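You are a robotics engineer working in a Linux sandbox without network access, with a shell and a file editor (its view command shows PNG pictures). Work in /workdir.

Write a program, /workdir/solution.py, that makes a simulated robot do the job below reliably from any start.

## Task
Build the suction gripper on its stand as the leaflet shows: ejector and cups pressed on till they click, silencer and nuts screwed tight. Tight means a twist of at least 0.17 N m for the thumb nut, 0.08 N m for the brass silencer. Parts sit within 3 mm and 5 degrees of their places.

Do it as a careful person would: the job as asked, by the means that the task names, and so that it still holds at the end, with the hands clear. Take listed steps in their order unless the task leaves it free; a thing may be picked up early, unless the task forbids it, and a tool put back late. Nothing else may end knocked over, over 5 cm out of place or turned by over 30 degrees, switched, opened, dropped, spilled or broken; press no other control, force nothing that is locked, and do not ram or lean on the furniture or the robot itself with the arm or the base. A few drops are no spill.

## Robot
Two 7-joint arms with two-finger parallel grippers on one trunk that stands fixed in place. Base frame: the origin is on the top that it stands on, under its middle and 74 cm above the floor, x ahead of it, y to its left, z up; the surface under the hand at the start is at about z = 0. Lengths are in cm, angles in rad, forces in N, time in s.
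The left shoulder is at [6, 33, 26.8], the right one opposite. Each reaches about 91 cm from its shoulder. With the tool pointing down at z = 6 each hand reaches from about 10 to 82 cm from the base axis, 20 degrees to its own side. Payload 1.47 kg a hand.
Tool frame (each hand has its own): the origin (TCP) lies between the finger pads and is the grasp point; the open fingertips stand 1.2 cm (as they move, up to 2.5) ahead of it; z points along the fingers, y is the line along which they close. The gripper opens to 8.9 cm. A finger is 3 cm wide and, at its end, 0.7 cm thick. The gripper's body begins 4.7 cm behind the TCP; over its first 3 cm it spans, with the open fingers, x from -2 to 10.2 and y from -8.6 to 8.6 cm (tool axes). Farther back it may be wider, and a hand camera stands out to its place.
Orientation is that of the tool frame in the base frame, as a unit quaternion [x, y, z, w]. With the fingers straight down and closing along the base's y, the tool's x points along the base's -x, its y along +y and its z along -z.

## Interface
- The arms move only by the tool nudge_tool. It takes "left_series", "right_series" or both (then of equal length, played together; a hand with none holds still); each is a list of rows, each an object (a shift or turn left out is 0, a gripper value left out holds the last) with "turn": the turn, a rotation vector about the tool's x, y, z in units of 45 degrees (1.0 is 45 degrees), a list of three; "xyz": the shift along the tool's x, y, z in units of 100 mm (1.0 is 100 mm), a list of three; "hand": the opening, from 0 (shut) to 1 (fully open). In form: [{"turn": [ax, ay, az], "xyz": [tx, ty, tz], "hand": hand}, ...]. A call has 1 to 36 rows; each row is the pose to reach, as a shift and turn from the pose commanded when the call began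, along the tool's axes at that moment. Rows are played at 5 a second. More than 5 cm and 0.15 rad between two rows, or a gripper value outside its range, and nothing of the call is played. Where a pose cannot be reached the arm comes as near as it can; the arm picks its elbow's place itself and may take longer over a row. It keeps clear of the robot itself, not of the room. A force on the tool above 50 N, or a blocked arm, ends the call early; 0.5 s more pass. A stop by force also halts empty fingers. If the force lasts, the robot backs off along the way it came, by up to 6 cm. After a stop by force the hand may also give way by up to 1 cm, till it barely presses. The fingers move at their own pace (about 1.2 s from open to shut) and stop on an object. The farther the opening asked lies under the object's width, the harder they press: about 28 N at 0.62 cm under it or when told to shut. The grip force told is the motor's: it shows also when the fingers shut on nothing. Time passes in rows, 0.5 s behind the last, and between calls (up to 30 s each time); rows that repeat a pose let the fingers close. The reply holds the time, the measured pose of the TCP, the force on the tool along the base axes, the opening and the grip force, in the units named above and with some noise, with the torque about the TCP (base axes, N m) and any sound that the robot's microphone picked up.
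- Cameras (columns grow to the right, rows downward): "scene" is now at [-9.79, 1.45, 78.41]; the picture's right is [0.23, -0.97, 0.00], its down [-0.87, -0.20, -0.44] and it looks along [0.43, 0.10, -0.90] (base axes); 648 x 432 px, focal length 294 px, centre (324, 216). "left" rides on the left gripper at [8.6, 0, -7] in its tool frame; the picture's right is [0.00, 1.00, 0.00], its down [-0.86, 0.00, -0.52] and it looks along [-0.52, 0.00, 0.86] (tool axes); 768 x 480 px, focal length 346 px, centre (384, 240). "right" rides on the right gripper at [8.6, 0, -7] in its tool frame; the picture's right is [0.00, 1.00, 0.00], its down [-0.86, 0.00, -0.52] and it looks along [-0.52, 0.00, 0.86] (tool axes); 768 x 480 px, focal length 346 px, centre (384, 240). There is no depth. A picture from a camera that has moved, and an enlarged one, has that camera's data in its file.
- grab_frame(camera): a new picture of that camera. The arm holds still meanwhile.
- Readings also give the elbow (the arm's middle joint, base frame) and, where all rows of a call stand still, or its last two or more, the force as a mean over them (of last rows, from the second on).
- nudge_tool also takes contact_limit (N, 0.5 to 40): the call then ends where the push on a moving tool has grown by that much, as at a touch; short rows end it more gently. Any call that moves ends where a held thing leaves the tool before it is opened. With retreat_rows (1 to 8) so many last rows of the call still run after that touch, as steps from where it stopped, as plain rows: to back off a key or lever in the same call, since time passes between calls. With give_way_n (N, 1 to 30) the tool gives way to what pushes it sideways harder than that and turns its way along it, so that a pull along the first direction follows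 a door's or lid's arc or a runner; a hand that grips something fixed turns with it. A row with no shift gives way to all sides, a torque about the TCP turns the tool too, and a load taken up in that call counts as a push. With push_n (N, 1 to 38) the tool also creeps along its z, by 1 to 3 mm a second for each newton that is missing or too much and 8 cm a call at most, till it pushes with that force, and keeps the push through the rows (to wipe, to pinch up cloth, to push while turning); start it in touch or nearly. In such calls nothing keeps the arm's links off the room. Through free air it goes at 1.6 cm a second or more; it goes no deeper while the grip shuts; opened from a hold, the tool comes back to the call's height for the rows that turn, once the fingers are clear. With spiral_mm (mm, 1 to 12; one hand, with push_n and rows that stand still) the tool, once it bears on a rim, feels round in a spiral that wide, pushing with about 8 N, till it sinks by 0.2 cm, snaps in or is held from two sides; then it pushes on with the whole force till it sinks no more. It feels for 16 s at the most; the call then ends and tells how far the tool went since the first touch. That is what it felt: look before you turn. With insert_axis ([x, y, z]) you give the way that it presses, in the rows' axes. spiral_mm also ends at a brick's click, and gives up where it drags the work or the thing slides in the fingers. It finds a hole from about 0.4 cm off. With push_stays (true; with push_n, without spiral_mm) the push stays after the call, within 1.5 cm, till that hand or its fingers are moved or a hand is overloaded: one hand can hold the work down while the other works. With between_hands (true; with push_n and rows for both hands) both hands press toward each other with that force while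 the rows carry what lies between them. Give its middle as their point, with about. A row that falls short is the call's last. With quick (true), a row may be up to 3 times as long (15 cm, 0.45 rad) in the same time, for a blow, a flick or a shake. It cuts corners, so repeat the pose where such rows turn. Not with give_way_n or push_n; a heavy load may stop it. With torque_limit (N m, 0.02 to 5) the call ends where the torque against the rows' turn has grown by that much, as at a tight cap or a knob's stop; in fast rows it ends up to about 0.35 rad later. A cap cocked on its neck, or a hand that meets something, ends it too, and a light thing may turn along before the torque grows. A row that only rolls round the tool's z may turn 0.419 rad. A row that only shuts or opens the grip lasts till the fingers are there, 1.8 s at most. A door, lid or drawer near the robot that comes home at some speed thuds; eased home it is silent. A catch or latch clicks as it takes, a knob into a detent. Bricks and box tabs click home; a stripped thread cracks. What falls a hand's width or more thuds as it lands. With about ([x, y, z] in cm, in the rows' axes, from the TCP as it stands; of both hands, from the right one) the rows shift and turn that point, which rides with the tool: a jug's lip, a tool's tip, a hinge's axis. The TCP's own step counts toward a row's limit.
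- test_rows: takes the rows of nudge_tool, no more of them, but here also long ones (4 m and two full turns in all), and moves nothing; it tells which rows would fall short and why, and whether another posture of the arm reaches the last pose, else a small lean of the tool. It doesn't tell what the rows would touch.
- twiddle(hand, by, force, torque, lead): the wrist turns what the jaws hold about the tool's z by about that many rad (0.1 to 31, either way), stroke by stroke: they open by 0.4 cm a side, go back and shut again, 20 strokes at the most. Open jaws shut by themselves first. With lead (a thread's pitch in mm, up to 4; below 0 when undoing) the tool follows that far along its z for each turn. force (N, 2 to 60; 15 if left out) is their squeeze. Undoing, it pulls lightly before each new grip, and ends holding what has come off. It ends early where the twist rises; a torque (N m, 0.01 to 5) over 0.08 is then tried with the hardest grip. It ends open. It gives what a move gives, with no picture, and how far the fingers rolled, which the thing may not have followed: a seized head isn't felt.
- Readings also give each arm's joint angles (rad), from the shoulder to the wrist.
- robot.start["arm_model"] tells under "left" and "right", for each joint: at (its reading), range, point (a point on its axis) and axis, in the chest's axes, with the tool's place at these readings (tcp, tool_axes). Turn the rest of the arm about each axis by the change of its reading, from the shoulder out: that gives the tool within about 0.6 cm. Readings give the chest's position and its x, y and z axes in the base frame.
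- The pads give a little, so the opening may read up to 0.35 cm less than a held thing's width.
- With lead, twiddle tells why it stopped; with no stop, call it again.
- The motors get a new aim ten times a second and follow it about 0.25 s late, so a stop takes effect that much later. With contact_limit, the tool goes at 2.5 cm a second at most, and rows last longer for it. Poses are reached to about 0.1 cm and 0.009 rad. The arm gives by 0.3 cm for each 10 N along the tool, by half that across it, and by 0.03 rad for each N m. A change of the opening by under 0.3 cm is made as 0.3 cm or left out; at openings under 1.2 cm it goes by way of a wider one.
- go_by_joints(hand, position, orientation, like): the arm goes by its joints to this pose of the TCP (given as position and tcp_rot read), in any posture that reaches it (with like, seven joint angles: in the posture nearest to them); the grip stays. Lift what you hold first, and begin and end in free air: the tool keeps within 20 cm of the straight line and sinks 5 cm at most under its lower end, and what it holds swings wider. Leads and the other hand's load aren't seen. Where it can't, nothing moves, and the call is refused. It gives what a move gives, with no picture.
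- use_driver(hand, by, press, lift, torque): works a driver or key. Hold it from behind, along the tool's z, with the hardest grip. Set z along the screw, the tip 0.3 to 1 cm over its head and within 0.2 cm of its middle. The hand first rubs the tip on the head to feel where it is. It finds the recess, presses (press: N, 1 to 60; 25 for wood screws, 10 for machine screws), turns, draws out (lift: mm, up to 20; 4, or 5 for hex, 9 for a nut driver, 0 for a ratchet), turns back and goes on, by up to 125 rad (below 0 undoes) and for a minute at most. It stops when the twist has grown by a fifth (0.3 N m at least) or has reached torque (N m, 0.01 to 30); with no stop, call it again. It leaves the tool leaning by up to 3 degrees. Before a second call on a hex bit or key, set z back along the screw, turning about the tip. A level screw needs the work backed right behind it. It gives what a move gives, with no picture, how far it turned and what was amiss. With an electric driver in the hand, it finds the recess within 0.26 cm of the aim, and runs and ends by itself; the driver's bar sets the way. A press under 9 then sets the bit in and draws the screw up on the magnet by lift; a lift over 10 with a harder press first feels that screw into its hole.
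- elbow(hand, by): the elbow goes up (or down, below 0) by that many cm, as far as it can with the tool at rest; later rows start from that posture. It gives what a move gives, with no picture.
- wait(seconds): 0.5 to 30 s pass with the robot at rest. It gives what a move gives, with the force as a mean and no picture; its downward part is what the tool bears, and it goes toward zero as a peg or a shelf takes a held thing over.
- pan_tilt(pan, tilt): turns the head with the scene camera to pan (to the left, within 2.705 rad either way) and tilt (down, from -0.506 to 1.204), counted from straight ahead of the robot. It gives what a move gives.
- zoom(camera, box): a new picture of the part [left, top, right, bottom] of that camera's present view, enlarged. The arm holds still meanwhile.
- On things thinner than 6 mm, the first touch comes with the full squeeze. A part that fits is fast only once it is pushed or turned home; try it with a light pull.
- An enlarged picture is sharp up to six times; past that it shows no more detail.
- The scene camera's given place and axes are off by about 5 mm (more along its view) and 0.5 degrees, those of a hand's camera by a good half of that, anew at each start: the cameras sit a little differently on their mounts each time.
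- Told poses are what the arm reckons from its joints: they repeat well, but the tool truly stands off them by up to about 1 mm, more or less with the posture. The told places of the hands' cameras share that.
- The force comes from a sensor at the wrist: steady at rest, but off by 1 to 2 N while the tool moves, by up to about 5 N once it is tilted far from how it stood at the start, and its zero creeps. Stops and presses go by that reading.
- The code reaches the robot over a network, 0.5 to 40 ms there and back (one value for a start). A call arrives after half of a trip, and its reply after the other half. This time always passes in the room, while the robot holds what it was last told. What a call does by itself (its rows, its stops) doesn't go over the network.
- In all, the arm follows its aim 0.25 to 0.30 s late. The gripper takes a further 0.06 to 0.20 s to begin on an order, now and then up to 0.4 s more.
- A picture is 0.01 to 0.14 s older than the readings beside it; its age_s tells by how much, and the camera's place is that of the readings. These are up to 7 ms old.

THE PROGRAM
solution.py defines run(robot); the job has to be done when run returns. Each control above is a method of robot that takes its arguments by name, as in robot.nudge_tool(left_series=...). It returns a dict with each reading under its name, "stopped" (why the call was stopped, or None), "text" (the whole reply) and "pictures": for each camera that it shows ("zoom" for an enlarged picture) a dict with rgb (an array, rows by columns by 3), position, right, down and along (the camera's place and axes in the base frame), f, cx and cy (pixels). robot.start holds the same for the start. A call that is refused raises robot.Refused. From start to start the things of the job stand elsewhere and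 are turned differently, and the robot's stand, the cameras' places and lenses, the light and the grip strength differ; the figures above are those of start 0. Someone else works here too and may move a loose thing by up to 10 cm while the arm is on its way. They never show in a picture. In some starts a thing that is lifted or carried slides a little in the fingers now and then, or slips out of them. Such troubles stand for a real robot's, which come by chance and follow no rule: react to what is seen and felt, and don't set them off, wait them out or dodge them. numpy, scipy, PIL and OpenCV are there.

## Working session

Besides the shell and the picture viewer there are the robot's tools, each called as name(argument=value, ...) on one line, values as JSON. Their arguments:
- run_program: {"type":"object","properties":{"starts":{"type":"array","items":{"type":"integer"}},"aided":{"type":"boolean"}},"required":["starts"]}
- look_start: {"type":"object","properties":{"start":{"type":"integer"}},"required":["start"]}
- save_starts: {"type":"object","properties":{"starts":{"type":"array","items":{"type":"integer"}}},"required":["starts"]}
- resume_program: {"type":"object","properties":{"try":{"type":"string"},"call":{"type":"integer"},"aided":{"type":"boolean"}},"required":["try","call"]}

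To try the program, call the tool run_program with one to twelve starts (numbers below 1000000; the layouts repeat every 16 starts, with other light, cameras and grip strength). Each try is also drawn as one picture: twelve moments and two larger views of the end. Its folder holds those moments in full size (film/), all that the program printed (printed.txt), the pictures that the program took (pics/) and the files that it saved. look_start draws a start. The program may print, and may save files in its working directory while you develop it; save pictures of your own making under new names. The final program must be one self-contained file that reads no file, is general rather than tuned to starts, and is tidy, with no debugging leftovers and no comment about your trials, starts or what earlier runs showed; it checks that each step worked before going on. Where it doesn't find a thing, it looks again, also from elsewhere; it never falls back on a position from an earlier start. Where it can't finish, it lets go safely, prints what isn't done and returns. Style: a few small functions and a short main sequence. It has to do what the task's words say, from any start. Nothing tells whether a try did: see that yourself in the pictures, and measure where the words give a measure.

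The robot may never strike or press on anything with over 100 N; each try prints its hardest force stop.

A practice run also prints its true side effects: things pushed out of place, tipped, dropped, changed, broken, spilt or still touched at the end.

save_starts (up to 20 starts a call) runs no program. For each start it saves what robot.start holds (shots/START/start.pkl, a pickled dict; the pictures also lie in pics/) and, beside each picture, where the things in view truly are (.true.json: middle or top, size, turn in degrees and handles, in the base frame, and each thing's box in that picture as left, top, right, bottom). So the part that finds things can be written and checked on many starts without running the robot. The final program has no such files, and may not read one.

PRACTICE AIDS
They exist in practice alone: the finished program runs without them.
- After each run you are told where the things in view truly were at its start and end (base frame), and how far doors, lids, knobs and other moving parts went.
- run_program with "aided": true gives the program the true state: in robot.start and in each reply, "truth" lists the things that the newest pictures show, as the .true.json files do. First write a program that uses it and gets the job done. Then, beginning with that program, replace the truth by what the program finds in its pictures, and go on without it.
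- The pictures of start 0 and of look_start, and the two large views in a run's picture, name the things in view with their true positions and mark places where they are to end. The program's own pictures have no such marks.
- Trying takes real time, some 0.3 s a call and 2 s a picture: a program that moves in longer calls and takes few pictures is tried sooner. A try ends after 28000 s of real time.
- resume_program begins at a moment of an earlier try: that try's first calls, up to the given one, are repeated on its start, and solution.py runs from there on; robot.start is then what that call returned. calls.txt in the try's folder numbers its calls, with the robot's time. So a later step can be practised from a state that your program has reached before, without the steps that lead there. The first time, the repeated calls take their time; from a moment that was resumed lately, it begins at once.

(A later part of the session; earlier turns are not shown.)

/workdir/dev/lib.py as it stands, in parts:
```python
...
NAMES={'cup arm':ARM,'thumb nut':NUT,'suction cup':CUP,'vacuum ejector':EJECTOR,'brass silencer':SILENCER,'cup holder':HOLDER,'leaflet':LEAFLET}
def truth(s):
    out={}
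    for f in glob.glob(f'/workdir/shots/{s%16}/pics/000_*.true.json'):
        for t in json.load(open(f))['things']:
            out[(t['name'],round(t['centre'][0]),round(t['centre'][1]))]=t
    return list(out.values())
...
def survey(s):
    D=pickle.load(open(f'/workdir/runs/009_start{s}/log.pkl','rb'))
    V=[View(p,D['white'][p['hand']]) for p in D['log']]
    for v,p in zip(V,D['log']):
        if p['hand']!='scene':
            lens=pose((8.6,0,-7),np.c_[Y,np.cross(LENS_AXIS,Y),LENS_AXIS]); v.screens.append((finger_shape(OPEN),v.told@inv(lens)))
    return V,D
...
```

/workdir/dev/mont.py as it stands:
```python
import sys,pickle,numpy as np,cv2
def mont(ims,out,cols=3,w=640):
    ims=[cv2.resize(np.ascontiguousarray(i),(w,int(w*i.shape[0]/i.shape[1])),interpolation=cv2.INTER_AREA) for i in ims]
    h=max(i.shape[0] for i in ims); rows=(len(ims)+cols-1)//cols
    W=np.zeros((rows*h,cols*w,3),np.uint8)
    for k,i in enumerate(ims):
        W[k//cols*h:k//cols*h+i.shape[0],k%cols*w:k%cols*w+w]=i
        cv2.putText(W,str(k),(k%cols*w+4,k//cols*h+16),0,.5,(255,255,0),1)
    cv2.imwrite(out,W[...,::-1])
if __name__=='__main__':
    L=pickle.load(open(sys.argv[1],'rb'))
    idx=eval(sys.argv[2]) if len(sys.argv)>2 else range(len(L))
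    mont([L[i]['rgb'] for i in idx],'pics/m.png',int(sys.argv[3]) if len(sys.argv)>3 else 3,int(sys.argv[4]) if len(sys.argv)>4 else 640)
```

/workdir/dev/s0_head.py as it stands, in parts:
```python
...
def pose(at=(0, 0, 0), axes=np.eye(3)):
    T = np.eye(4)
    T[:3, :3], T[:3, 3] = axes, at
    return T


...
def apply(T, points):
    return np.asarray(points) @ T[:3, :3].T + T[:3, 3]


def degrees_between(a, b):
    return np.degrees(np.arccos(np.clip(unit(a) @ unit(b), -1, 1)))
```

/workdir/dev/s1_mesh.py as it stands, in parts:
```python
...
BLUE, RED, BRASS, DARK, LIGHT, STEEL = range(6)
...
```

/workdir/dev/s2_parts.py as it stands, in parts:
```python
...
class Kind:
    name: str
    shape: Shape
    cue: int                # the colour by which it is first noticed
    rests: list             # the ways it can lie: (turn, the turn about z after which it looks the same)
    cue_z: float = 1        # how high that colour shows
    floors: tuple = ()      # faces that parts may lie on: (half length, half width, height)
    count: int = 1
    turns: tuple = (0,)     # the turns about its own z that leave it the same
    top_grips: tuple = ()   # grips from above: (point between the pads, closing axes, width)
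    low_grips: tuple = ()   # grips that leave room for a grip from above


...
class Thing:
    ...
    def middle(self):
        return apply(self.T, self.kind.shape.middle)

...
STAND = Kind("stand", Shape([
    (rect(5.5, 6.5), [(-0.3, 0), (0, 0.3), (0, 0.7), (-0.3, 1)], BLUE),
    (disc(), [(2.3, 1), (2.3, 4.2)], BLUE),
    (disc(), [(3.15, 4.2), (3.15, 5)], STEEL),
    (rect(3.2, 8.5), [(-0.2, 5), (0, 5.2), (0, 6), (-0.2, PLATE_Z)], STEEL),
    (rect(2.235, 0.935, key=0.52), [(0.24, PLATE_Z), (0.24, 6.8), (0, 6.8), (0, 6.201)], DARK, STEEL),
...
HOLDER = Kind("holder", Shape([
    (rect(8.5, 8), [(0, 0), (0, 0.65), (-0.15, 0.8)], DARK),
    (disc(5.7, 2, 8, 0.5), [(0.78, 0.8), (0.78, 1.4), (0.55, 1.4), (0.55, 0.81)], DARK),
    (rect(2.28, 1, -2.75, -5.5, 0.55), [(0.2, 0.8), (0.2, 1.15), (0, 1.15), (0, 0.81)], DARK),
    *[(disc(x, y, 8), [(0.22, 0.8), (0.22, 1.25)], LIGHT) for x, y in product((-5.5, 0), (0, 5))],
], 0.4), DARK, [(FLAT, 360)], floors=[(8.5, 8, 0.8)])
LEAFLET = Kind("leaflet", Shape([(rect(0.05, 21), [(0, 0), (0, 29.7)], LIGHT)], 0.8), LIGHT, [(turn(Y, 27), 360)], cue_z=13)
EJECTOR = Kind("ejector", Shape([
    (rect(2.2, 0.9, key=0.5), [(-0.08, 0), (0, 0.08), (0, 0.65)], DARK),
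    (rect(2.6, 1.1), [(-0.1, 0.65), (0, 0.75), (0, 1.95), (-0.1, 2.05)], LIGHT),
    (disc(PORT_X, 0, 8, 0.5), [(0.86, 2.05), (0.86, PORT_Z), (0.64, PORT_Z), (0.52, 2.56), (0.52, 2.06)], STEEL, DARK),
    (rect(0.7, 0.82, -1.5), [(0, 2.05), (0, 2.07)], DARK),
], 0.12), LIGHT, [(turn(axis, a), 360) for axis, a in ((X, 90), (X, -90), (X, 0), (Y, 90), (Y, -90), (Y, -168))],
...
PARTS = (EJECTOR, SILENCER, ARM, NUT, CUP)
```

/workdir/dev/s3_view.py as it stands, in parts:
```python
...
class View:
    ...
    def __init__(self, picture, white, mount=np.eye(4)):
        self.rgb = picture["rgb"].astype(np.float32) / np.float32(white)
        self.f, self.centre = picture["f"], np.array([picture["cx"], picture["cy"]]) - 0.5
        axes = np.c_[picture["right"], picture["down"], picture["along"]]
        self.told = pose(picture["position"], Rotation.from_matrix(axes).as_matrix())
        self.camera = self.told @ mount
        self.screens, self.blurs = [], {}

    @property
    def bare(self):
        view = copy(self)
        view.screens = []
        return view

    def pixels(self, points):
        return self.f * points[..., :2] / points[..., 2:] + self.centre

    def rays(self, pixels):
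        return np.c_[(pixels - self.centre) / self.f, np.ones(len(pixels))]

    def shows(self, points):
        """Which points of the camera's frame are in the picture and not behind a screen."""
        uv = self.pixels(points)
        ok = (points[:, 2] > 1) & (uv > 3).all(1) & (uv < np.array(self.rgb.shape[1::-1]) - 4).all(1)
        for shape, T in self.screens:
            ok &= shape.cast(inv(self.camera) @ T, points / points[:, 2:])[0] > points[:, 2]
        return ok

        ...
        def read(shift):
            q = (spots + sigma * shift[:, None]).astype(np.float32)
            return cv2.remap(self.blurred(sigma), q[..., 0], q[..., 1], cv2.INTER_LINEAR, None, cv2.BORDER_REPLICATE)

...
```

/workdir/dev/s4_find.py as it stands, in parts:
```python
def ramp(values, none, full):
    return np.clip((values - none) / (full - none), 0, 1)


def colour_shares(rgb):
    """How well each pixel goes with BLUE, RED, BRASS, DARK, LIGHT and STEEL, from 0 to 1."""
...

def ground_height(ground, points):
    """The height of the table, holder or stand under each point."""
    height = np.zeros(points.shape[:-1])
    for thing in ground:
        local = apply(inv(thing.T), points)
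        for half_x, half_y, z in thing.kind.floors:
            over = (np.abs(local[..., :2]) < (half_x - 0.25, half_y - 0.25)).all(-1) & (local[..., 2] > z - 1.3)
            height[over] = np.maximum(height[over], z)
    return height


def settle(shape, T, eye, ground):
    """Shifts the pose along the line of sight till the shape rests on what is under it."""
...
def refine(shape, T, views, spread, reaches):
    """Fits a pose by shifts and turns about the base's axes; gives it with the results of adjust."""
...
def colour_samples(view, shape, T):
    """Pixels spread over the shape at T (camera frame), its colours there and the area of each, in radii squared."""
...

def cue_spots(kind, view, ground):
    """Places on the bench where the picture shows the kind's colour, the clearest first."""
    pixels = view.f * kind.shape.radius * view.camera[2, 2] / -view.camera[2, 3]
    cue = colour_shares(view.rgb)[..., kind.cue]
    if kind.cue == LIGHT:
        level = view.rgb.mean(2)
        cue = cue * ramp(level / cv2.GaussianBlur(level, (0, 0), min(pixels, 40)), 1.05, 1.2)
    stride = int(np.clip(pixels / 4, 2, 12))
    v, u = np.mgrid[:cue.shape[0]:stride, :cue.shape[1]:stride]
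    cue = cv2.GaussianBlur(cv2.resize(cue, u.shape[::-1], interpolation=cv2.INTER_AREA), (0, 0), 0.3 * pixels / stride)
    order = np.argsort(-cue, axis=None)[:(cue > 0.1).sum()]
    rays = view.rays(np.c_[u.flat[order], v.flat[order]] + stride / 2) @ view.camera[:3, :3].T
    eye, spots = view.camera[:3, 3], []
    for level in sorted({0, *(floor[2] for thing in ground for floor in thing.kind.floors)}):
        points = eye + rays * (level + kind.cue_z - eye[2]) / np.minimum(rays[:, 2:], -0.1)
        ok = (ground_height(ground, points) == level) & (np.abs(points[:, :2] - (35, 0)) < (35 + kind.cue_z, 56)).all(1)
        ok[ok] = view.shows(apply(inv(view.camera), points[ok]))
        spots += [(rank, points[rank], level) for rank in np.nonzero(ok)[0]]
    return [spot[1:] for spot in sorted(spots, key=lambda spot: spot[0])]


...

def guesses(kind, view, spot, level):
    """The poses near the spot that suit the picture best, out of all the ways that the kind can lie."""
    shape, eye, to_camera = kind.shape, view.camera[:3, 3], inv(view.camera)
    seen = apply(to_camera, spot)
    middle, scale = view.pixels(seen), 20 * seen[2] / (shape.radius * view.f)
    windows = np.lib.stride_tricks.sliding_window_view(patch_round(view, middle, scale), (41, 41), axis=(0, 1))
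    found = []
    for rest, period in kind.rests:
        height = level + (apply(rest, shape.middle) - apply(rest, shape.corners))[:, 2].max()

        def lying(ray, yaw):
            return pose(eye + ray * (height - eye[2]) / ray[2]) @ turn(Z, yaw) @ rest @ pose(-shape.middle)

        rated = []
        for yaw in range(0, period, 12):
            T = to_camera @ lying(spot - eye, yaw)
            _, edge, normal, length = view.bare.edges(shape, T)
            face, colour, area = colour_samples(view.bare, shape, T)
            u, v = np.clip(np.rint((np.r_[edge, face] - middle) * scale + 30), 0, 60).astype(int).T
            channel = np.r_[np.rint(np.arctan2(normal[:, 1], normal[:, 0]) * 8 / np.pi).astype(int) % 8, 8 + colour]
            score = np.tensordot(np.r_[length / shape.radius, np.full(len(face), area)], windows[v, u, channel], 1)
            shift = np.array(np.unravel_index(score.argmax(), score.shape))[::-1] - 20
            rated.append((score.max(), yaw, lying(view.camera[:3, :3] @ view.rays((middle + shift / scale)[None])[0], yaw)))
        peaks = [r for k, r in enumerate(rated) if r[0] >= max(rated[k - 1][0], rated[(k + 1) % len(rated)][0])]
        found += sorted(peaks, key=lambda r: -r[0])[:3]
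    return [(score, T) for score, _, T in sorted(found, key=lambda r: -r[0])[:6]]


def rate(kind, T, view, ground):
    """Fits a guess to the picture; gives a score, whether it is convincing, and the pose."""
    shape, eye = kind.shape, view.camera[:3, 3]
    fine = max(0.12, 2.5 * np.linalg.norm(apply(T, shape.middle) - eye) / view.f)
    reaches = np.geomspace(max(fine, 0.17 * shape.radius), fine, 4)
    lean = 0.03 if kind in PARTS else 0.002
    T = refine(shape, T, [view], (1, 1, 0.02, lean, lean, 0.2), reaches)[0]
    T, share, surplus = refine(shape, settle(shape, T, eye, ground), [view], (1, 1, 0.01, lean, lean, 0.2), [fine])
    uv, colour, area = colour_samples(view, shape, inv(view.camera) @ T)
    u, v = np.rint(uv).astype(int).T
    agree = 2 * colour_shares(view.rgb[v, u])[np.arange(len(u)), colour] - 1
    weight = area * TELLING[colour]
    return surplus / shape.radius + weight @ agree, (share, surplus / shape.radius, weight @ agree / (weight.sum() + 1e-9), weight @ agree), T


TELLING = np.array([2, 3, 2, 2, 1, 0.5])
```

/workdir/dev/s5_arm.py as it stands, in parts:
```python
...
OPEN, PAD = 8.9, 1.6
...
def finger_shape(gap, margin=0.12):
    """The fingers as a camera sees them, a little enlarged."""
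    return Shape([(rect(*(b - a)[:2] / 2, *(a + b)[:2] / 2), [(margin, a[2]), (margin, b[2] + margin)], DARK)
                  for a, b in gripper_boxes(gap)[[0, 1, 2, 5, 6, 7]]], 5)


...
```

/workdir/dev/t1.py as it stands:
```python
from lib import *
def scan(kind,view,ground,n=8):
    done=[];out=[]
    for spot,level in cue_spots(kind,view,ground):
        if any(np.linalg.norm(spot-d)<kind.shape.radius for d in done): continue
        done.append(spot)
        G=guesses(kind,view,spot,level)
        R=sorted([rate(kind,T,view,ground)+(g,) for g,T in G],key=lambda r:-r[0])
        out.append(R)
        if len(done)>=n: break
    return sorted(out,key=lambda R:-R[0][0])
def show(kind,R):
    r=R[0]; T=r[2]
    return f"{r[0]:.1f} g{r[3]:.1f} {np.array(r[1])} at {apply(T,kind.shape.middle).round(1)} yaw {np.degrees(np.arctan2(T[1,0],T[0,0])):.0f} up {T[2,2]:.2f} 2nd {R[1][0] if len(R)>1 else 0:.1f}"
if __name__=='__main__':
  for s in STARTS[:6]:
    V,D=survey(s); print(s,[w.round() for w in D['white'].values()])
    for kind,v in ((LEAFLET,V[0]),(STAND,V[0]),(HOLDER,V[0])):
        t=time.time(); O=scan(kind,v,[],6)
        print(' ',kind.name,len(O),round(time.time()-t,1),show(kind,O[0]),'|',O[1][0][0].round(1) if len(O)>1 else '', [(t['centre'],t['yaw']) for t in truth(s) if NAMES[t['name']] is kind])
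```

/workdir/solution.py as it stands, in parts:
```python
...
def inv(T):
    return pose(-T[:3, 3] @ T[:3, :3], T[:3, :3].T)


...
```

```bash
cd /workdir/dev; cat > t2.py <<'EOF'
from t1 import *
def big(V):
    out=[]
    for kind in (LEAFLET,STAND,HOLDER):
        T=scan(kind,V[0],[],6)[0][0][2]
        if kind is not LEAFLET: T=refine(kind.shape,T,V[1:4],(1,1,.01,.002,.002,.2),(0.8,.5,.3,.3))[0]
        out.append(Thing(kind,T,False))
        for v in V: v.screens.append((kind.shape,T))
    return out
if __name__=='__main__':
  for s in eval(sys.argv[1]):
    V,D=survey(s); B=big(V); tr=truth(s); print('start',s)
    for kind in PARTS:
        t=time.time(); TP={};FP=[]
        for k,v in enumerate(V[1:],1):
            for R in scan(kind,v,B[1:],40):
                r=R[0]; m=apply(r[2],kind.shape.middle)
                c=[(np.linalg.norm(m[:2]-t['centre'][:2]),i) for i,t in enumerate(tr) if NAMES[t['name']] is kind]
                d,i=min(c)
                if d<2.5:
                    if r[0]>TP.get((i,k),(-9,))[0]: TP[(i,k)]=(r[0],r[1],r[2][2,2],R[1][0] if len(R)>1 else 0)
                else: FP.append((r[0],r[1],k,m))
        txt=''
        for i,t_ in enumerate(tr):
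            if NAMES[t_['name']] is kind:
                txt+=f" [t{t_.get('tilt',0):.0f}:"+' '.join(f"v{k}:{x[0]:.1f}/{x[1][0]:.2f}/{x[1][2]:.2f}/{np.degrees(np.arccos(x[2])):.0f}" for (j,k),x in sorted(TP.items(),key=lambda a:-a[1][0])[::1] if j==i and (k>3 or x[0]==max(y[0] for (jj,kk),y in TP.items() if jj==i and kk<=3)))+']'
        FP.sort(key=lambda f:-f[0])
        print(' ',kind.name[:8],f'{time.time()-t:.0f}s',txt,'FP',len(FP),[f"{f[0]:.1f}/{f[1][0]:.2f}/{f[1][2]:.2f} v{f[2]} {f[3].round()}" for f in FP[:1]])
EOF
export OMP_NUM_THREADS=1; python3 t2.py "[1,2,3]" > /tmp/a & python3 t2.py "[10,11,13]" > /tmp/b; wait; cat /tmp/a /tmp/b
```

```text
Still running in the background as job /tmp/bash_jobs.1000/e616a238c000 (pid 1984).
```

```bash
cat /tmp/a /tmp/b; ps aux | grep t2.py | head -3
```

```text
agent     2006  0.0  0.0   4320  2636 ?        S    09:20   0:00 grep t2.py
```

```bash
kill -- -$(cat /tmp/bash_jobs.1000/e616a238c000/pid); cd /workdir/dev; cat > /tmp/p.py <<'EOF'
import sys; sys.path.insert(0,'/workdir/dev')
from t2 import *
V,D=survey(1); B=big(V)
for kind in PARTS:
    for k in (2,4):
        t=time.time(); S=cue_spots(kind,V[k],B[1:]); t1=time.time()-t
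        done=[]
        for spot,level in S:
            if not any(np.linalg.norm(spot-d)<kind.shape.radius for d in done): done.append(spot)
        t=time.time(); G=guesses(kind,V[k],*S[0]) if S else []; t2=time.time()-t
        t=time.time(); [rate(kind,T,V[k],B[1:]) for g,T in G]; t3=time.time()-t
        print(kind.name,k,len(kind.shape.triangles),len(kind.shape.points),len(S),len(done),round(t1,2),round(t2,2),round(t3,2),[round(g,1) for g,T in G],flush=True)
EOF
OMP_NUM_THREADS=1 timeout 200 python3 /tmp/p.py
```

```text
ejector 2 158 1230 1446 101 0.03 0.45 0.16 [np.float64(7.0), np.float64(5.6), np.float64(5.1), np.float64(4.7), np.float64(4.6), np.float64(4.0)]
ejector 4 158 1230 912 77 0.05 0.39 0.1 [np.float64(3.8), np.float64(3.4), np.float64(2.2), np.float64(1.7), np.float64(1.4), np.float64(1.3)]
silencer 2 336 1002 191 7 0.02 0.07 0.1 [np.float64(4.9), np.float64(3.0), np.float64(2.3), np.float64(1.7), np.float64(1.7), np.float64(1.2)]
silencer 4 336 1002 52 5 0.02 0.07 0.11 [np.float64(-0.8), np.float64(-0.8), np.float64(-0.9), np.float64(-0.9), np.float64(-0.9), np.float64(-0.9)]
cup arm 2 704 1288 74 4 0.01 0.14 0.18 [np.float64(3.5), np.float64(2.4), np.float64(2.0), np.float64(-2.2), np.float64(-2.6), np.float64(-2.6)]
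cup arm 4 704 1288 32 1 0.02 0.15 0.16 [np.float64(1.7), np.float64(0.8), np.float64(0.4), np.float64(-1.5), np.float64(-1.8)]
thumb nut 2 384 1344 6636 185 0.04 0.06 0.08 [np.float64(3.2), np.float64(2.8), np.float64(2.2), np.float64(2.1), np.float64(2.1)]
thumb nut 4 384 1344 1242 101 0.03 0.05 0.08 [np.float64(4.2), np.float64(3.7), np.float64(3.3), np.float64(3.3), np.float64(3.1)]
suction cup 2 528 1704 803 46 0.02 0.14 0.13 [np.float64(2.9), np.float64(2.6), np.float64(2.5), np.float64(2.3), np.float64(2.1), np.float64(0.8)]
suction cup 4 528 1704 292 28 0.02 0.14 0.13 [np.float64(3.7), np.float64(3.7), np.float64(3.6), np.float64(3.3), np.float64(3.1), np.float64(3.0)]
```

```bash
cd /workdir/dev; python3 - <<'EOF'
p='s4_find.py'; s=open(p).read()
a=s.index("def cue_spots"); b=s.index("    rays = view.rays(np.c_[u.flat")
s=s[:a]+'''def cue_spots(kind, view, ground):
    """Places on the bench where the picture shows the kind's colour, the clearest first, each with the floor's height."""
    pixels = view.f * kind.shape.radius * view.camera[2, 2] / -view.camera[2, 3]
    stride = int(np.clip(pixels / 6, 1, 12))
    v, u = np.mgrid[:view.rgb.shape[0]:stride, :view.rgb.shape[1]:stride]
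    rgb = cv2.resize(view.rgb, u.shape[::-1], interpolation=cv2.INTER_AREA)

    def spread(values, radii):
        return cv2.GaussianBlur(np.ascontiguousarray(values), (0, 0), min(radii * pixels / stride, 30))

    shares = colour_shares(rgb)
    cue = shares[..., kind.cue]
    if kind.cue == LIGHT:
        cue = cue * ramp(rgb.mean(2) / spread(rgb.mean(2), 1), 1.05, 1.2) * ramp(spread(shares[..., DARK], 0.4), 0.02, 0.08)
    clear = np.where(spread(cue, 0.3) > 0.08, 1 + spread(cue, 0.3) - spread(cue, 1), 0)
    order = np.argsort(-clear, axis=None)[:(clear > 0).sum()]
'''+s[b:]
open(p,'w').write(s)
p='t1.py'; s=open(p).read()
a=s.index("def scan"); b=s.index("def show")
s=s[:a]+'''def scan(kind,view,ground,n=8,top=6):
    done=[];out=[]
    for spot,level in cue_spots(kind,view,ground):
        if any(np.linalg.norm(spot-d)<kind.shape.radius for d in done): continue
        done.append(spot)
        out.append((guesses(kind,view,spot,level),len(done)))
        if len(done)>=n: break
    out=sorted(out,key=lambda G:-G[0][0][0])[:top]
    out=[sorted([rate(kind,T,view,ground)+(g,k) for g,T in G[:4]],key=lambda r:-r[0]) for G,k in out]
    return sorted(out,key=lambda R:-R[0][0])
'''+s[b:]
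open(p,'w').write(s)
p='t2.py'; s=open(p).read()
s=s.replace("scan(kind,v,B[1:],40)","scan(kind,v,B[1:],8 if kind is EJECTOR else 20,2*kind.count+2)").replace("print('start',s)","print('start',s,flush=True)").replace("for k,v in enumerate(V[1:],1):","for k,v in enumerate(V[1:],1):").replace("R[1][0] if len(R)>1 else 0)","r[4])").replace("/{np.degrees(np.arccos(x[2])):.0f}\"","/{np.degrees(np.arccos(x[2])):.0f}#{x[3]}\"")
open(p,'w').write(s)
EOF
export OMP_NUM_THREADS=1; timeout 500 python3 t2.py "[1,2,3]" > /tmp/a & timeout 500 python3 t2.py "[10,11,13]" > /tmp/b; wait; cat /tmp/a /tmp/b
```

```text
start 1
  ejector 22s  [t90:v2:7.6/0.48/0.74/90#8] FP 19 ['4.3/0.41/-0.08 v3 [33. -4.  8.]']
  silencer 4s  [t90:v5:5.2/0.37/0.80/90#1 v2:4.8/0.37/0.76/90#6] FP 8 ['1.6/0.37/-0.14 v3 [23. 19.  1.]']
  cup arm 4s  [t0:v1:4.9/0.49/0.75/1#1 v5:3.8/0.55/0.49/1#2] [t0:v2:5.2/0.51/0.84/0#4 v4:2.6/0.37/0.62/1#1] FP 3 ['2.0/0.35/0.46 v3 [38. -5. 10.]']
  thumb nu 9s  [t0:v2:10.0/0.70/0.97/0#1 v4:7.6/0.66/0.64/1#4] [t0:v3:10.1/0.69/0.97/0#12 v4:6.1/0.59/0.45/1#2] FP 16 ['5.5/0.23/0.98 v4 [63. 20.  1.]']
  suction  19s  [t0:v5:7.2/0.52/0.82/1#1 v3:6.5/0.54/0.86/0#2] [t0:v3:6.2/0.48/0.86/0#19 v4:5.5/0.41/0.73/0#5] [t180:v5:7.6/0.47/0.84/180#10 v1:7.1/0.44/0.96/180#3 v4:4.3/0.42/0.71/180#4] [t0:v5:7.5/0.61/0.98/0#2 v1:7.5/0.58/0.96/0#8] FP 24 ['3.8/0.18/0.96 v4 [33.  2.  2.]']
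start 2
  ejector 17s  [t90:v1:6.8/0.48/0.95/89#1] FP 18 ['3.9/0.45/-0.41 v3 [30.  9.  7.]']
  silencer 2s  [t90:v2:3.9/0.32/0.67/90#7 v4:2.6/0.30/0.33/90#7] FP 0 []
  cup arm 2s  [t0:v2:5.2/0.52/0.76/1#1 v4:4.1/0.48/0.48/0#2] [t0:v3:4.3/0.49/0.42/1#2 v4:4.0/0.45/0.79/1#1] FP 0 []
  thumb nu 9s  [t0:v4:10.0/0.70/0.99/1#5 v3:7.5/0.66/0.53/1#7] [t0:v3:9.8/0.68/0.94/0#19 v4:9.3/0.63/0.99/1#10] FP 18 ['5.1/0.19/0.99 v5 [ 29. -10.   2.]']
  suction  17s  [t0:v2:6.6/0.55/0.88/0#3 v4:6.4/0.44/0.84/0#8] [t0:v4:6.8/0.48/0.84/0#9 v2:6.6/0.50/0.86/0#16] [t0:v1:7.7/0.64/0.95/0#2 v5:6.0/0.44/0.97/0#1] [t0:v3:6.8/0.51/0.95/0#1 v4:5.7/0.42/0.68/0#3 v5:4.7/0.40/0.83/0#3] FP 16 ['3.4/0.27/0.66 v2 [27. 15.  2.]']
start 3
  ejector 19s  [t90:v1:6.8/0.48/0.93/91#2 v5:6.4/0.45/0.88/90#5] FP 16 ['7.5/0.49/0.69 v4 [34.  9.  8.]']
  silencer 4s  [t90:v4:5.9/0.43/0.77/90#1 v2:3.7/0.30/0.74/90#6 v5:1.7/0.78/0.67/90#1] FP 0 []
  cup arm 2s  [t0:v2:4.2/0.48/0.74/1#1 v4:3.9/0.59/0.60/1#3] [t0:v4:5.2/0.56/0.50/0#1 v2:2.9/0.48/0.42/1#2] FP 0 []
  thumb nu 8s  [t0:v2:9.3/0.66/0.92/0#1 v4:6.9/0.78/0.45/1#3] [t0:v4:9.6/0.74/0.79/1#1 v2:9.6/0.67/0.96/0#2] FP 18 ['7.4/0.54/0.99 v1 [ 51. -56.   1.]']
  suction  16s  [t0:v1:5.9/0.46/0.82/0#1] [t0:v5:8.2/0.56/0.99/1#2 v2:6.4/0.48/0.86/0#5] [t0:v5:6.9/0.46/0.88/0#5 v2:5.8/0.50/0.80/0#4] [t0:v4:7.7/0.53/0.89/0#1 v1:6.5/0.55/0.84/0#3] FP 20 ['3.5/0.26/0.70 v3 [31. 20.  2.]']
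start 10
  ejector 20s  [t90:] FP 20 ['3.8/0.45/-0.50 v3 [28. -0.  7.]']
  silencer 4s  [t90:v5:4.8/0.36/0.69/90#7 v1:4.8/0.42/0.66/90#3 v4:0.4/0.33/-0.24/90#12] FP 4 ['1.7/0.32/-0.06 v2 [12.  6.  1.]']
  cup arm 2s  [t0:v2:4.5/0.49/0.65/0#2 v4:3.8/0.43/0.63/1#1] [t0:v2:4.0/0.48/0.48/1#1 v4:2.7/0.38/0.48/1#2] FP 0 []
  thumb nu 8s  [t0:v3:9.0/0.61/0.94/0#14 v4:7.6/0.65/0.62/0#1] [t0:v2:8.9/0.60/0.97/0#18 v4:6.8/0.60/0.57/0#2] FP 15 ['5.4/0.49/0.99 v5 [51. -2.  1.]']
  suction  19s  [t0:v4:4.8/0.32/0.77/0#19] [t0:v4:5.6/0.43/0.70/0#1 v2:5.3/0.40/0.81/0#1] [t0:v5:6.1/0.39/0.88/0#1 v1:5.9/0.36/0.92/180#2] [t0:v3:6.2/0.48/0.98/0#8 v5:4.7/0.30/0.98/0#20] FP 7 ['3.3/0.22/0.79 v4 [29.  6.  2.]']
start 11
  ejector 19s  [t168:v1:7.5/0.47/0.65/167#1 v5:3.6/0.27/0.81/168#2] FP 18 ['4.3/0.39/0.09 v3 [29. -6.  8.]']
  silencer 4s  [t90:v5:5.4/0.39/0.83/91#1 v2:5.3/0.43/0.72/90#6] FP 7 ['1.1/0.29/-0.08 v3 [23. -7.  1.]']
  cup arm 2s  [t0:v3:3.9/0.45/0.73/1#2 v4:3.6/0.40/0.64/1#1] [t0:v2:5.1/0.52/0.78/0#1 v5:3.5/0.47/0.45/1#1] FP 0 []
  thumb nu 8s  [t0:v2:9.5/0.64/0.97/0#1 v4:4.5/0.60/0.13/1#19] [t0:v2:8.6/0.61/0.87/0#9 v4:5.4/0.63/0.23/1#1] FP 20 ['5.6/0.36/0.77 v1 [ 37. -41.   1.]']
  suction  17s  [t180:v5:7.9/0.50/0.95/180#3 v1:6.8/0.42/0.87/180#2] [t0:v5:8.0/0.55/0.96/0#15 v2:5.9/0.45/0.85/0#18] [t0:v1:6.3/0.52/0.93/0#3 v4:5.2/0.34/0.73/88#20] [t0:v2:7.9/0.58/0.98/0#4 v5:6.8/0.48/0.99/0#2] FP 28 ['3.5/0.18/0.99 v3 [26. -8.  2.]']
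start 13
  ejector 18s  [t90:v1:5.9/0.43/0.48/90#1] FP 18 ['4.0/0.39/-0.15 v3 [28. 10.  8.]']
  silencer 3s  [t90:v1:4.8/0.38/0.80/90#4 v5:4.4/0.32/0.70/90#1] FP 8 ['1.5/0.35/-0.09 v2 [ 9. 22.  1.]']
  cup arm 2s  [t0:v3:5.2/0.54/0.71/1#1] [t0:v4:4.3/0.48/0.61/1#1 v3:3.9/0.48/0.39/0#2] FP 1 ['0.1/0.40/0.00 v2 [36. 45.  1.]']
  thumb nu 8s  [t0:v2:10.0/0.72/0.94/0#1 v4:7.9/0.62/0.72/0#17] [t0:v2:9.9/0.71/0.98/0#2 v4:6.9/0.61/0.56/0#2 v5:2.5/0.86/1.00/90#1] FP 16 ['5.4/0.23/1.00 v1 [ 29. -10.   2.]']
  suction  16s  [t180:v1:6.8/0.43/0.89/180#15 v5:6.1/0.39/0.76/180#4 v4:3.3/0.51/0.73/70#15] [t0:v5:7.2/0.49/0.89/0#10 v2:6.7/0.54/0.90/0#4] [t0:v2:8.5/0.67/0.97/0#20 v5:6.7/0.43/0.95/0#17] [t0:v3:6.5/0.53/0.88/0#2 v4:5.1/0.39/0.70/0#20] FP 18 ['3.8/0.28/0.71 v2 [25. 15.  2.]']
```

```bash
cd /workdir/dev; python3 - <<'EOF'
p='s4_find.py'; s=open(p).read()
s=s.replace('''

TELLING = np.array([2, 3, 2, 2, 1, 0.5])
''','')
a=s.index("def cue_spots"); b=s.index("def guesses")
s=s[:a]+'''def cue_spots(kind, view, ground):
    """Places on the bench where the picture shows the kind's colour, the clearest first, each with the floor's height."""
    pixels = view.f * kind.shape.radius * view.camera[2, 2] / -view.camera[2, 3]
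    stride = int(np.clip(pixels / 6, 1, 12))
    v, u = np.mgrid[:view.rgb.shape[0]:stride, :view.rgb.shape[1]:stride]
    rgb, news = (cv2.resize(image, u.shape[::-1], interpolation=cv2.INTER_AREA) for image in (view.rgb, view.news))

    def spread(values, radii):
        return cv2.GaussianBlur(np.ascontiguousarray(values), (0, 0), min(radii * pixels / stride, 30))

    shares = colour_shares(rgb)
    cue = shares[..., kind.cue] * (0.2 + 0.8 * news[..., kind.cue])
    if kind.cue == LIGHT:
        cue = cue * ramp(rgb.mean(2) / spread(rgb.mean(2), 1), 1, 1.2) * ramp(spread(shares[..., DARK], 0.4), 0.01, 0.06)
    clear = np.where(spread(cue, 0.3) > 0.06, 1 + spread(cue, 0.3) - spread(cue, 1), 0)
    order = np.argsort(-clear, axis=None)[:(clear > 0).sum()]
    rays = view.rays(np.c_[u.flat[order], v.flat[order]] + stride / 2) @ view.camera[:3, :3].T
    eye, spots = view.camera[:3, 3], []
    for level in sorted({0, *(floor[2] for thing in ground for floor in thing.kind.floors)}):
        points = eye + rays * (level + kind.cue_z - eye[2]) / np.minimum(rays[:, 2:], -0.1)
        ok = (ground_height(ground, points) == level) & (np.abs(points[:, :2] - (32, 3)) < (30 + kind.cue_z, 55)).all(1)
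        ok[ok] = view.shows(apply(inv(view.camera), points[ok]))
        spots += [(rank, points[rank], level) for rank in np.nonzero(ok)[0]]
    return [spot[1:] for spot in sorted(spots, key=lambda spot: spot[0])]


def patch_round(view, middle, scale):
    """Maps of the edges in eight directions and of the colours, 101 pixels wide, round a pixel of the picture."""
    def cut(image):
        return cv2.warpAffine(image, np.c_[scale * np.eye(2), 50 - scale * middle], (101, 101), borderMode=cv2.BORDER_REPLICATE)

    rgb = cut(cv2.GaussianBlur(view.rgb, (0, 0), max(0.3, 0.5 / scale)))
    down, right = np.gradient(cv2.GaussianBlur(np.log(rgb + 0.2), (0, 0), 0.8), axis=(0, 1))
    rise = np.stack([np.linalg.norm(np.cos(a) * right + np.sin(a) * down, axis=2) for a in np.arange(8) * np.pi / 8], 2)
    rise = np.maximum(rise - np.roll(rise, 4, 2) - 0.008, 0)
    return np.dstack([rise / (rise + 0.04) - 0.3, colour_votes(rgb, cut(view.news))]).astype(np.float32)


'''+s[b:]
a=s.index("def rate")
s=s[:a]+'''def rate(kind, T, view, ground):
    """Fits a guess to the picture; gives a score and the pose."""
    shape, eye = kind.shape, view.camera[:3, 3]
    fine = max(0.12, 2.5 * np.linalg.norm(apply(T, shape.middle) - eye) / view.f)
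    lean = 0.03 if kind in PARTS else 0.002
    T = refine(shape, T, [view], (1, 1, 0.02, lean, lean, 0.2), np.geomspace(max(fine, 0.17 * shape.radius), fine, 4))[0]
    T, _, surplus = refine(shape, settle(shape, T, eye, ground), [view], (1, 1, 0.01, lean, lean, 0.2), [fine])
    return surplus / shape.radius + colour_score(view, shape, T), T


def colour_score(view, shape, T):
    uv, colour, area = colour_samples(view, shape, inv(view.camera) @ T)
    u, v = np.rint(uv).astype(int).T
    return area * colour_votes(view.rgb[v, u], view.news[v, u])[np.arange(len(u)), colour].sum()


def find(kind, views, ground, tries, where=lambda spot: True):
    """Things of that kind in the pictures, as (score, thing), the best first."""
    found = []
    for view in views:
        tried = []
        for spot, level in cue_spots(kind, view, ground):
            if len(tried) < tries and where(spot) and all(np.linalg.norm(spot - other) > kind.shape.radius for other in tried):
                tried.append(spot)
                found += [rate(kind, T, view, ground) for score, T in guesses(kind, view, spot, level) if score > 0.5 * kind.sure]
    best = []
    for score, T in sorted(found, key=lambda pair: -pair[0]):
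        thing = Thing(kind, T, kind in PARTS)
        if all(np.linalg.norm((thing.middle - other.middle)[:2]) > 2.2 for _, other in best):
            best.append((score, thing))
    return best
'''
s=s.replace('''def ground_height''','''def colour_votes(rgb, news):
    """How much each pixel speaks for or against each colour; a colour that known things have there is no news."""
    return np.minimum(2 * colour_shares(rgb) - 1, news) * (2, 3, 2, 2, 1, 0.5)


def ground_height''')
s=s.replace("key=lambda r: -r[0])[:6]]","key=lambda r: -r[0])[:4]]")
open(p,'w').write(s)
p='s2_parts.py'; s=open(p).read()
s=s.replace("""    cue_z: float""","""    sure: float = 3         # the least score of a find that is believed
    cue_z: float""")
open(p,'w').write(s)
p='s3_view.py'; s=open(p).read()
s=s.replace("""        self.screens, self.blurs = [], {}
""","""        self.screens, self.blurs = [], {}
        self.news = np.ones((*self.rgb.shape[:2], 6), np.float32)

    def expect(self, shape, T):
        \"\"\"Notes a known shape: what it hides, and where its colours show.\"\"\"
        self.screens.append((shape, T))
        corners = apply(inv(self.camera) @ T, shape.triangles)
        for colour in set(shape.colours):
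            mask = np.ones(self.rgb.shape[:2], np.uint8)
            for triangle in self.pixels(corners[(shape.colours == colour) & (corners[..., 2] > 0.5).all(1)]).astype(np.int32):
                cv2.fillConvexPoly(mask, triangle, 0)
            self.news[..., min(colour, LIGHT)] *= cv2.erode(mask, np.ones((7, 7)))
""")
open(p,'w').write(s)
p='lib.py'; s=open(p).read()
s=s.replace("v.screens.append((finger_shape(OPEN),v.told@inv(lens)))","v.expect(finger_shape(OPEN,.3),v.told@inv(lens))")
open(p,'w').write(s)
EOF
cat > t2.py <<'EOF'
from lib import *
def big(V):
    out=[]
    for kind in (LEAFLET,STAND,HOLDER):
        F=find(kind,V[:1],[],5); th=F[0][1]; print(f' {kind.name} {F[0][0]:.1f}',end='')
        if kind is not LEAFLET: th.T=refine(kind.shape,th.T,V[1:4],(1,1,.01,.002,.002,.2),(0.8,.5,.3,.3))[0]
        out.append(th)
        for v in V: v.expect(kind.shape,th.T)
    return out
if __name__=='__main__':
  for s in eval(sys.argv[1]):
    print('start',s,end='');V,D=survey(s); B=big(V); tr=truth(s); print(flush=True)
    txt=''
    for kind in PARTS:
        t=time.time(); F=find(kind,V[1:],B[1:],3+kind.count); txt+=f' {kind.name[-7:]}({time.time()-t:.0f}s):'
        for sc,th in F[:kind.count+1]:
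            d,tt=min([(np.linalg.norm(th.middle[:2]-t['centre'][:2]),t['tilt'] if 'tilt' in t else 0) for t in tr if NAMES[t['name']] is kind])
            tilt=degrees_between(th.T[:3,2],Z)
            txt+=f' {sc:.1f}'+('' if d<2.5 and abs(tilt-tt)<15 else f'(tilt {tilt:.0f}!)' if d<2.5 else f'(FP{th.middle.round()})')
    print(txt,flush=True)
EOF
export OMP_NUM_THREADS=1; timeout 500 python3 t2.py "[1,2,3,5,6,7]" > /tmp/a 2>&1 & timeout 500 python3 t2.py "[8,9,10,11,13,14]" > /tmp/b 2>&1; wait; cat /tmp/a /tmp/b
```

```text
start 1 leaflet 4.2Traceback (most recent call last):
  File "/workdir/dev/t2.py", line 12, in <module>
    print('start',s,end='');V,D=survey(s); B=big(V); tr=truth(s); print(flush=True)
                                             ~~~^^^
  File "/workdir/dev/t2.py", line 5, in big
    F=find(kind,V[:1],[],5); th=F[0][1]; print(f' {kind.name} {F[0][0]:.1f}',end='')
  File "/workdir/dev/s4_find.py", line 150, in find
    for spot, level in cue_spots(kind, view, ground):
                       ~~~~~~~~~^^^^^^^^^^^^^^^^^^^^
  File "/workdir/dev/s4_find.py", line 68, in cue_spots
    rgb, news = (cv2.resize(image, u.shape[::-1], interpolation=cv2.INTER_AREA) for image in (view.rgb, view.news))
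    ^^^^^^^^^
  File "/workdir/dev/s4_find.py", line 68, in <genexpr>
    rgb, news = (cv2.resize(image, u.shape[::-1], interpolation=cv2.INTER_AREA) for image in (view.rgb, view.news))
                 ~~~~~~~~~~^^^^^^^^^^^^^^^^^^^^^^^^^^^^^^^^^^^^^^^^^^^^^^^^^^^^
cv2.error: OpenCV(4.12.0) /io/opencv/modules/imgproc/src/resize.cpp:4045: error: (-215:Assertion failed) func != 0 && cn <= 4 in function 'resize'

start 8 leaflet 4.5 stand 3.8Traceback (most recent call last):
  File "/workdir/dev/t2.py", line 12, in <module>
    print('start',s,end='');V,D=survey(s); B=big(V); tr=truth(s); print(flush=True)
                                             ~~~^^^
  File "/workdir/dev/t2.py", line 5, in big
    F=find(kind,V[:1],[],5); th=F[0][1]; print(f' {kind.name} {F[0][0]:.1f}',end='')
  File "/workdir/dev/s4_find.py", line 150, in find
    for spot, level in cue_spots(kind, view, ground):
                       ~~~~~~~~~^^^^^^^^^^^^^^^^^^^^
  File "/workdir/dev/s4_find.py", line 68, in cue_spots
    rgb, news = (cv2.resize(image, u.shape[::-1], interpolation=cv2.INTER_AREA) for image in (view.rgb, view.news))
    ^^^^^^^^^
  File "/workdir/dev/s4_find.py", line 68, in <genexpr>
    rgb, news = (cv2.resize(image, u.shape[::-1], interpolation=cv2.INTER_AREA) for image in (view.rgb, view.news))
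                 ~~~~~~~~~~^^^^^^^^^^^^^^^^^^^^^^^^^^^^^^^^^^^^^^^^^^^^^^^^^^^^
cv2.error: OpenCV(4.12.0) /io/opencv/modules/imgproc/src/resize.cpp:4045: error: (-215:Assertion failed) func != 0 && cn <= 4 in function 'resize'
```

```bash
cd /workdir/dev; python3 - <<'EOF'
p='s4_find.py'; s=open(p).read()
s=s.replace("(view.rgb, view.news))","(view.rgb, view.news[..., kind.cue]))").replace("0.8 * news[..., kind.cue])","0.8 * news)")
open(p,'w').write(s)
EOF
export OMP_NUM_THREADS=1; timeout 500 python3 t2.py "[1,2,3,5,6,7]" > /tmp/a 2>&1 & timeout 500 python3 t2.py "[8,9,10,11,13,14]" > /tmp/b 2>&1; wait; cat /tmp/a /tmp/b
```

```text
start 1 leaflet 4.2 stand 3.1 holder 4.8
 ejector(7s): 1.8(FP[ 26. -36.   2.]) 1.4(FP[ 32. -23.   2.]) ilencer(2s): 5.2 1.6(FP[23. 19.  1.]) cup arm(2s): 5.2 4.9 2.0(FP[38. -5. 10.]) umb nut(2s): 10.0 10.0 5.5(FP[63. 20.  1.]) ion cup(6s): 7.6 7.5 7.2 6.2
start 2 leaflet 4.3 stand 4.6 holder 3.5
 ejector(8s): 6.8 1.8(FP[57. 32.  1.]) ilencer(1s): 3.7 1.1(FP[32. 46.  1.]) cup arm(2s): 5.2 4.3 1.7(tilt 92!) umb nut(3s): 9.8 8.0 3.2(FP[58. 25.  1.]) ion cup(6s): 7.7 6.8 6.8 6.6 4.8(tilt 70!)
start 3 leaflet 4.6 stand 3.7 holder 7.0
 ejector(9s): 5.9 2.9(FP[35.  3.  1.]) ilencer(2s): 5.9 1.9(FP[19. 25.  1.]) cup arm(2s): 5.2 4.3 umb nut(3s): 9.6 9.3 2.5(FP[33. 23.  1.]) ion cup(8s): 8.2 7.7 6.3 5.9
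start 5 leaflet 5.4 stand 5.0 holder 9.5
 ejector(13s): 2.8(FP[ 40. -10.   2.]) 2.4(FP[ 56. -19.   3.]) ilencer(2s): 5.3 3.3 cup arm(3s): 5.1 3.5 2.0(FP[21. 19.  3.]) umb nut(3s): 10.5 9.8 8.2 ion cup(8s): 7.1 7.1 6.7 6.6
start 6 leaflet 5.1 stand 3.1 holder 8.9
 ejector(11s): 6.5 2.5(FP[ 9. -3.  3.]) ilencer(2s): 5.0 0.0(FP[22. 12.  1.]) cup arm(2s): 5.0 2.9 2.3(FP[19.  7.  1.]) umb nut(3s): 9.2 8.9 4.9(FP[60. 19.  1.]) ion cup(8s): 6.5 6.2 5.4 5.3 0.7(FP[46. -0.  1.])
start 7 leaflet 4.5 stand 3.6 holder 8.3
 ejector(10s): 1.8(FP[ 28. -18.   2.]) 0.4(FP[ 32. -13.   1.]) ilencer(2s): 4.5 cup arm(4s): 4.8 4.7 2.6(FP[43.  5.  2.]) umb nut(3s): 9.6 9.5 4.3(FP[59. 30.  1.]) ion cup(8s): 6.8 6.5 6.0 5.5 3.1(FP[21.  2.  1.])
start 8 leaflet 4.5 stand 3.8 holder 8.1
 ejector(9s): 2.2(FP[54. 34.  1.]) 1.4(FP[ 37. -11.   2.]) ilencer(1s): 5.1 1.2(FP[13. 21.  1.]) cup arm(1s): 4.5 4.4 2.3(tilt 95!) umb nut(3s): 10.4 10.0 4.6(FP[54. 34.  1.]) ion cup(7s): 8.0 8.0 7.7 7.0
start 9 leaflet 4.5 stand 4.5 holder 8.8
 ejector(9s): 1.4(FP[ 27. -14.   2.]) 1.1(FP[ 34. -21.   1.]) ilencer(2s): 5.2 0.3(FP[28. 38.  1.]) cup arm(2s): 4.7 3.6 1.9(FP[41. 14.  2.]) umb nut(3s): 9.8 9.3 2.2(FP[32. 18.  1.]) ion cup(6s): 7.9 7.8 6.7 6.1 5.2(tilt 70!)
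start 10 leaflet 4.5 stand 4.4 holder 8.7
 ejector(9s): 1.9(FP[52. -1.  3.]) 0.8(FP[ 25. -15.   2.]) ilencer(2s): 4.8 1.7(FP[11.  6.  1.]) cup arm(2s): 4.5 4.0 1.9(FP[26. 10.  7.]) umb nut(3s): 9.0 8.9 3.6(FP[8. 2. 1.]) ion cup(8s): 5.9(tilt 180!) 5.6 1.9
start 11 leaflet 4.3 stand 3.6 holder 8.2
 ejector(13s): 7.5 1.9(FP[ 26. -27.   2.]) ilencer(2s): 5.4 2.0(tilt 0!) cup arm(3s): 5.1 4.0 1.1(FP[32.  5.  1.]) umb nut(4s): 9.5 8.5 5.5(FP[ 37. -41.   1.]) ion cup(9s): 8.1 7.9 7.9 6.8 6.3
start 13 leaflet 4.6 stand 5.6 holder 8.4
 ejector(12s): 1.3(FP[ 29. -15.   2.]) 1.3(FP[30. -9.  2.]) ilencer(2s): 4.8 1.5(FP[ 9. 22.  1.]) cup arm(2s): 5.2 4.3 0.1(FP[36. 45.  1.]) umb nut(4s): 10.0 9.9 4.5(FP[ 26. -14.   1.]) ion cup(8s): 8.5 6.8 6.7 6.5
start 14 leaflet 4.6 stand 4.1 holder 8.2
 ejector(13s): 7.6 1.9(FP[ 30. -19.   2.]) ilencer(2s): 5.4 1.2(FP[35. 18.  1.]) cup arm(2s): 4.0 3.6 0.5(tilt 94!) umb nut(3s): 10.3 10.1 4.2(FP[63. 16.  1.]) ion cup(8s): 8.0 7.9 7.2 6.8
```

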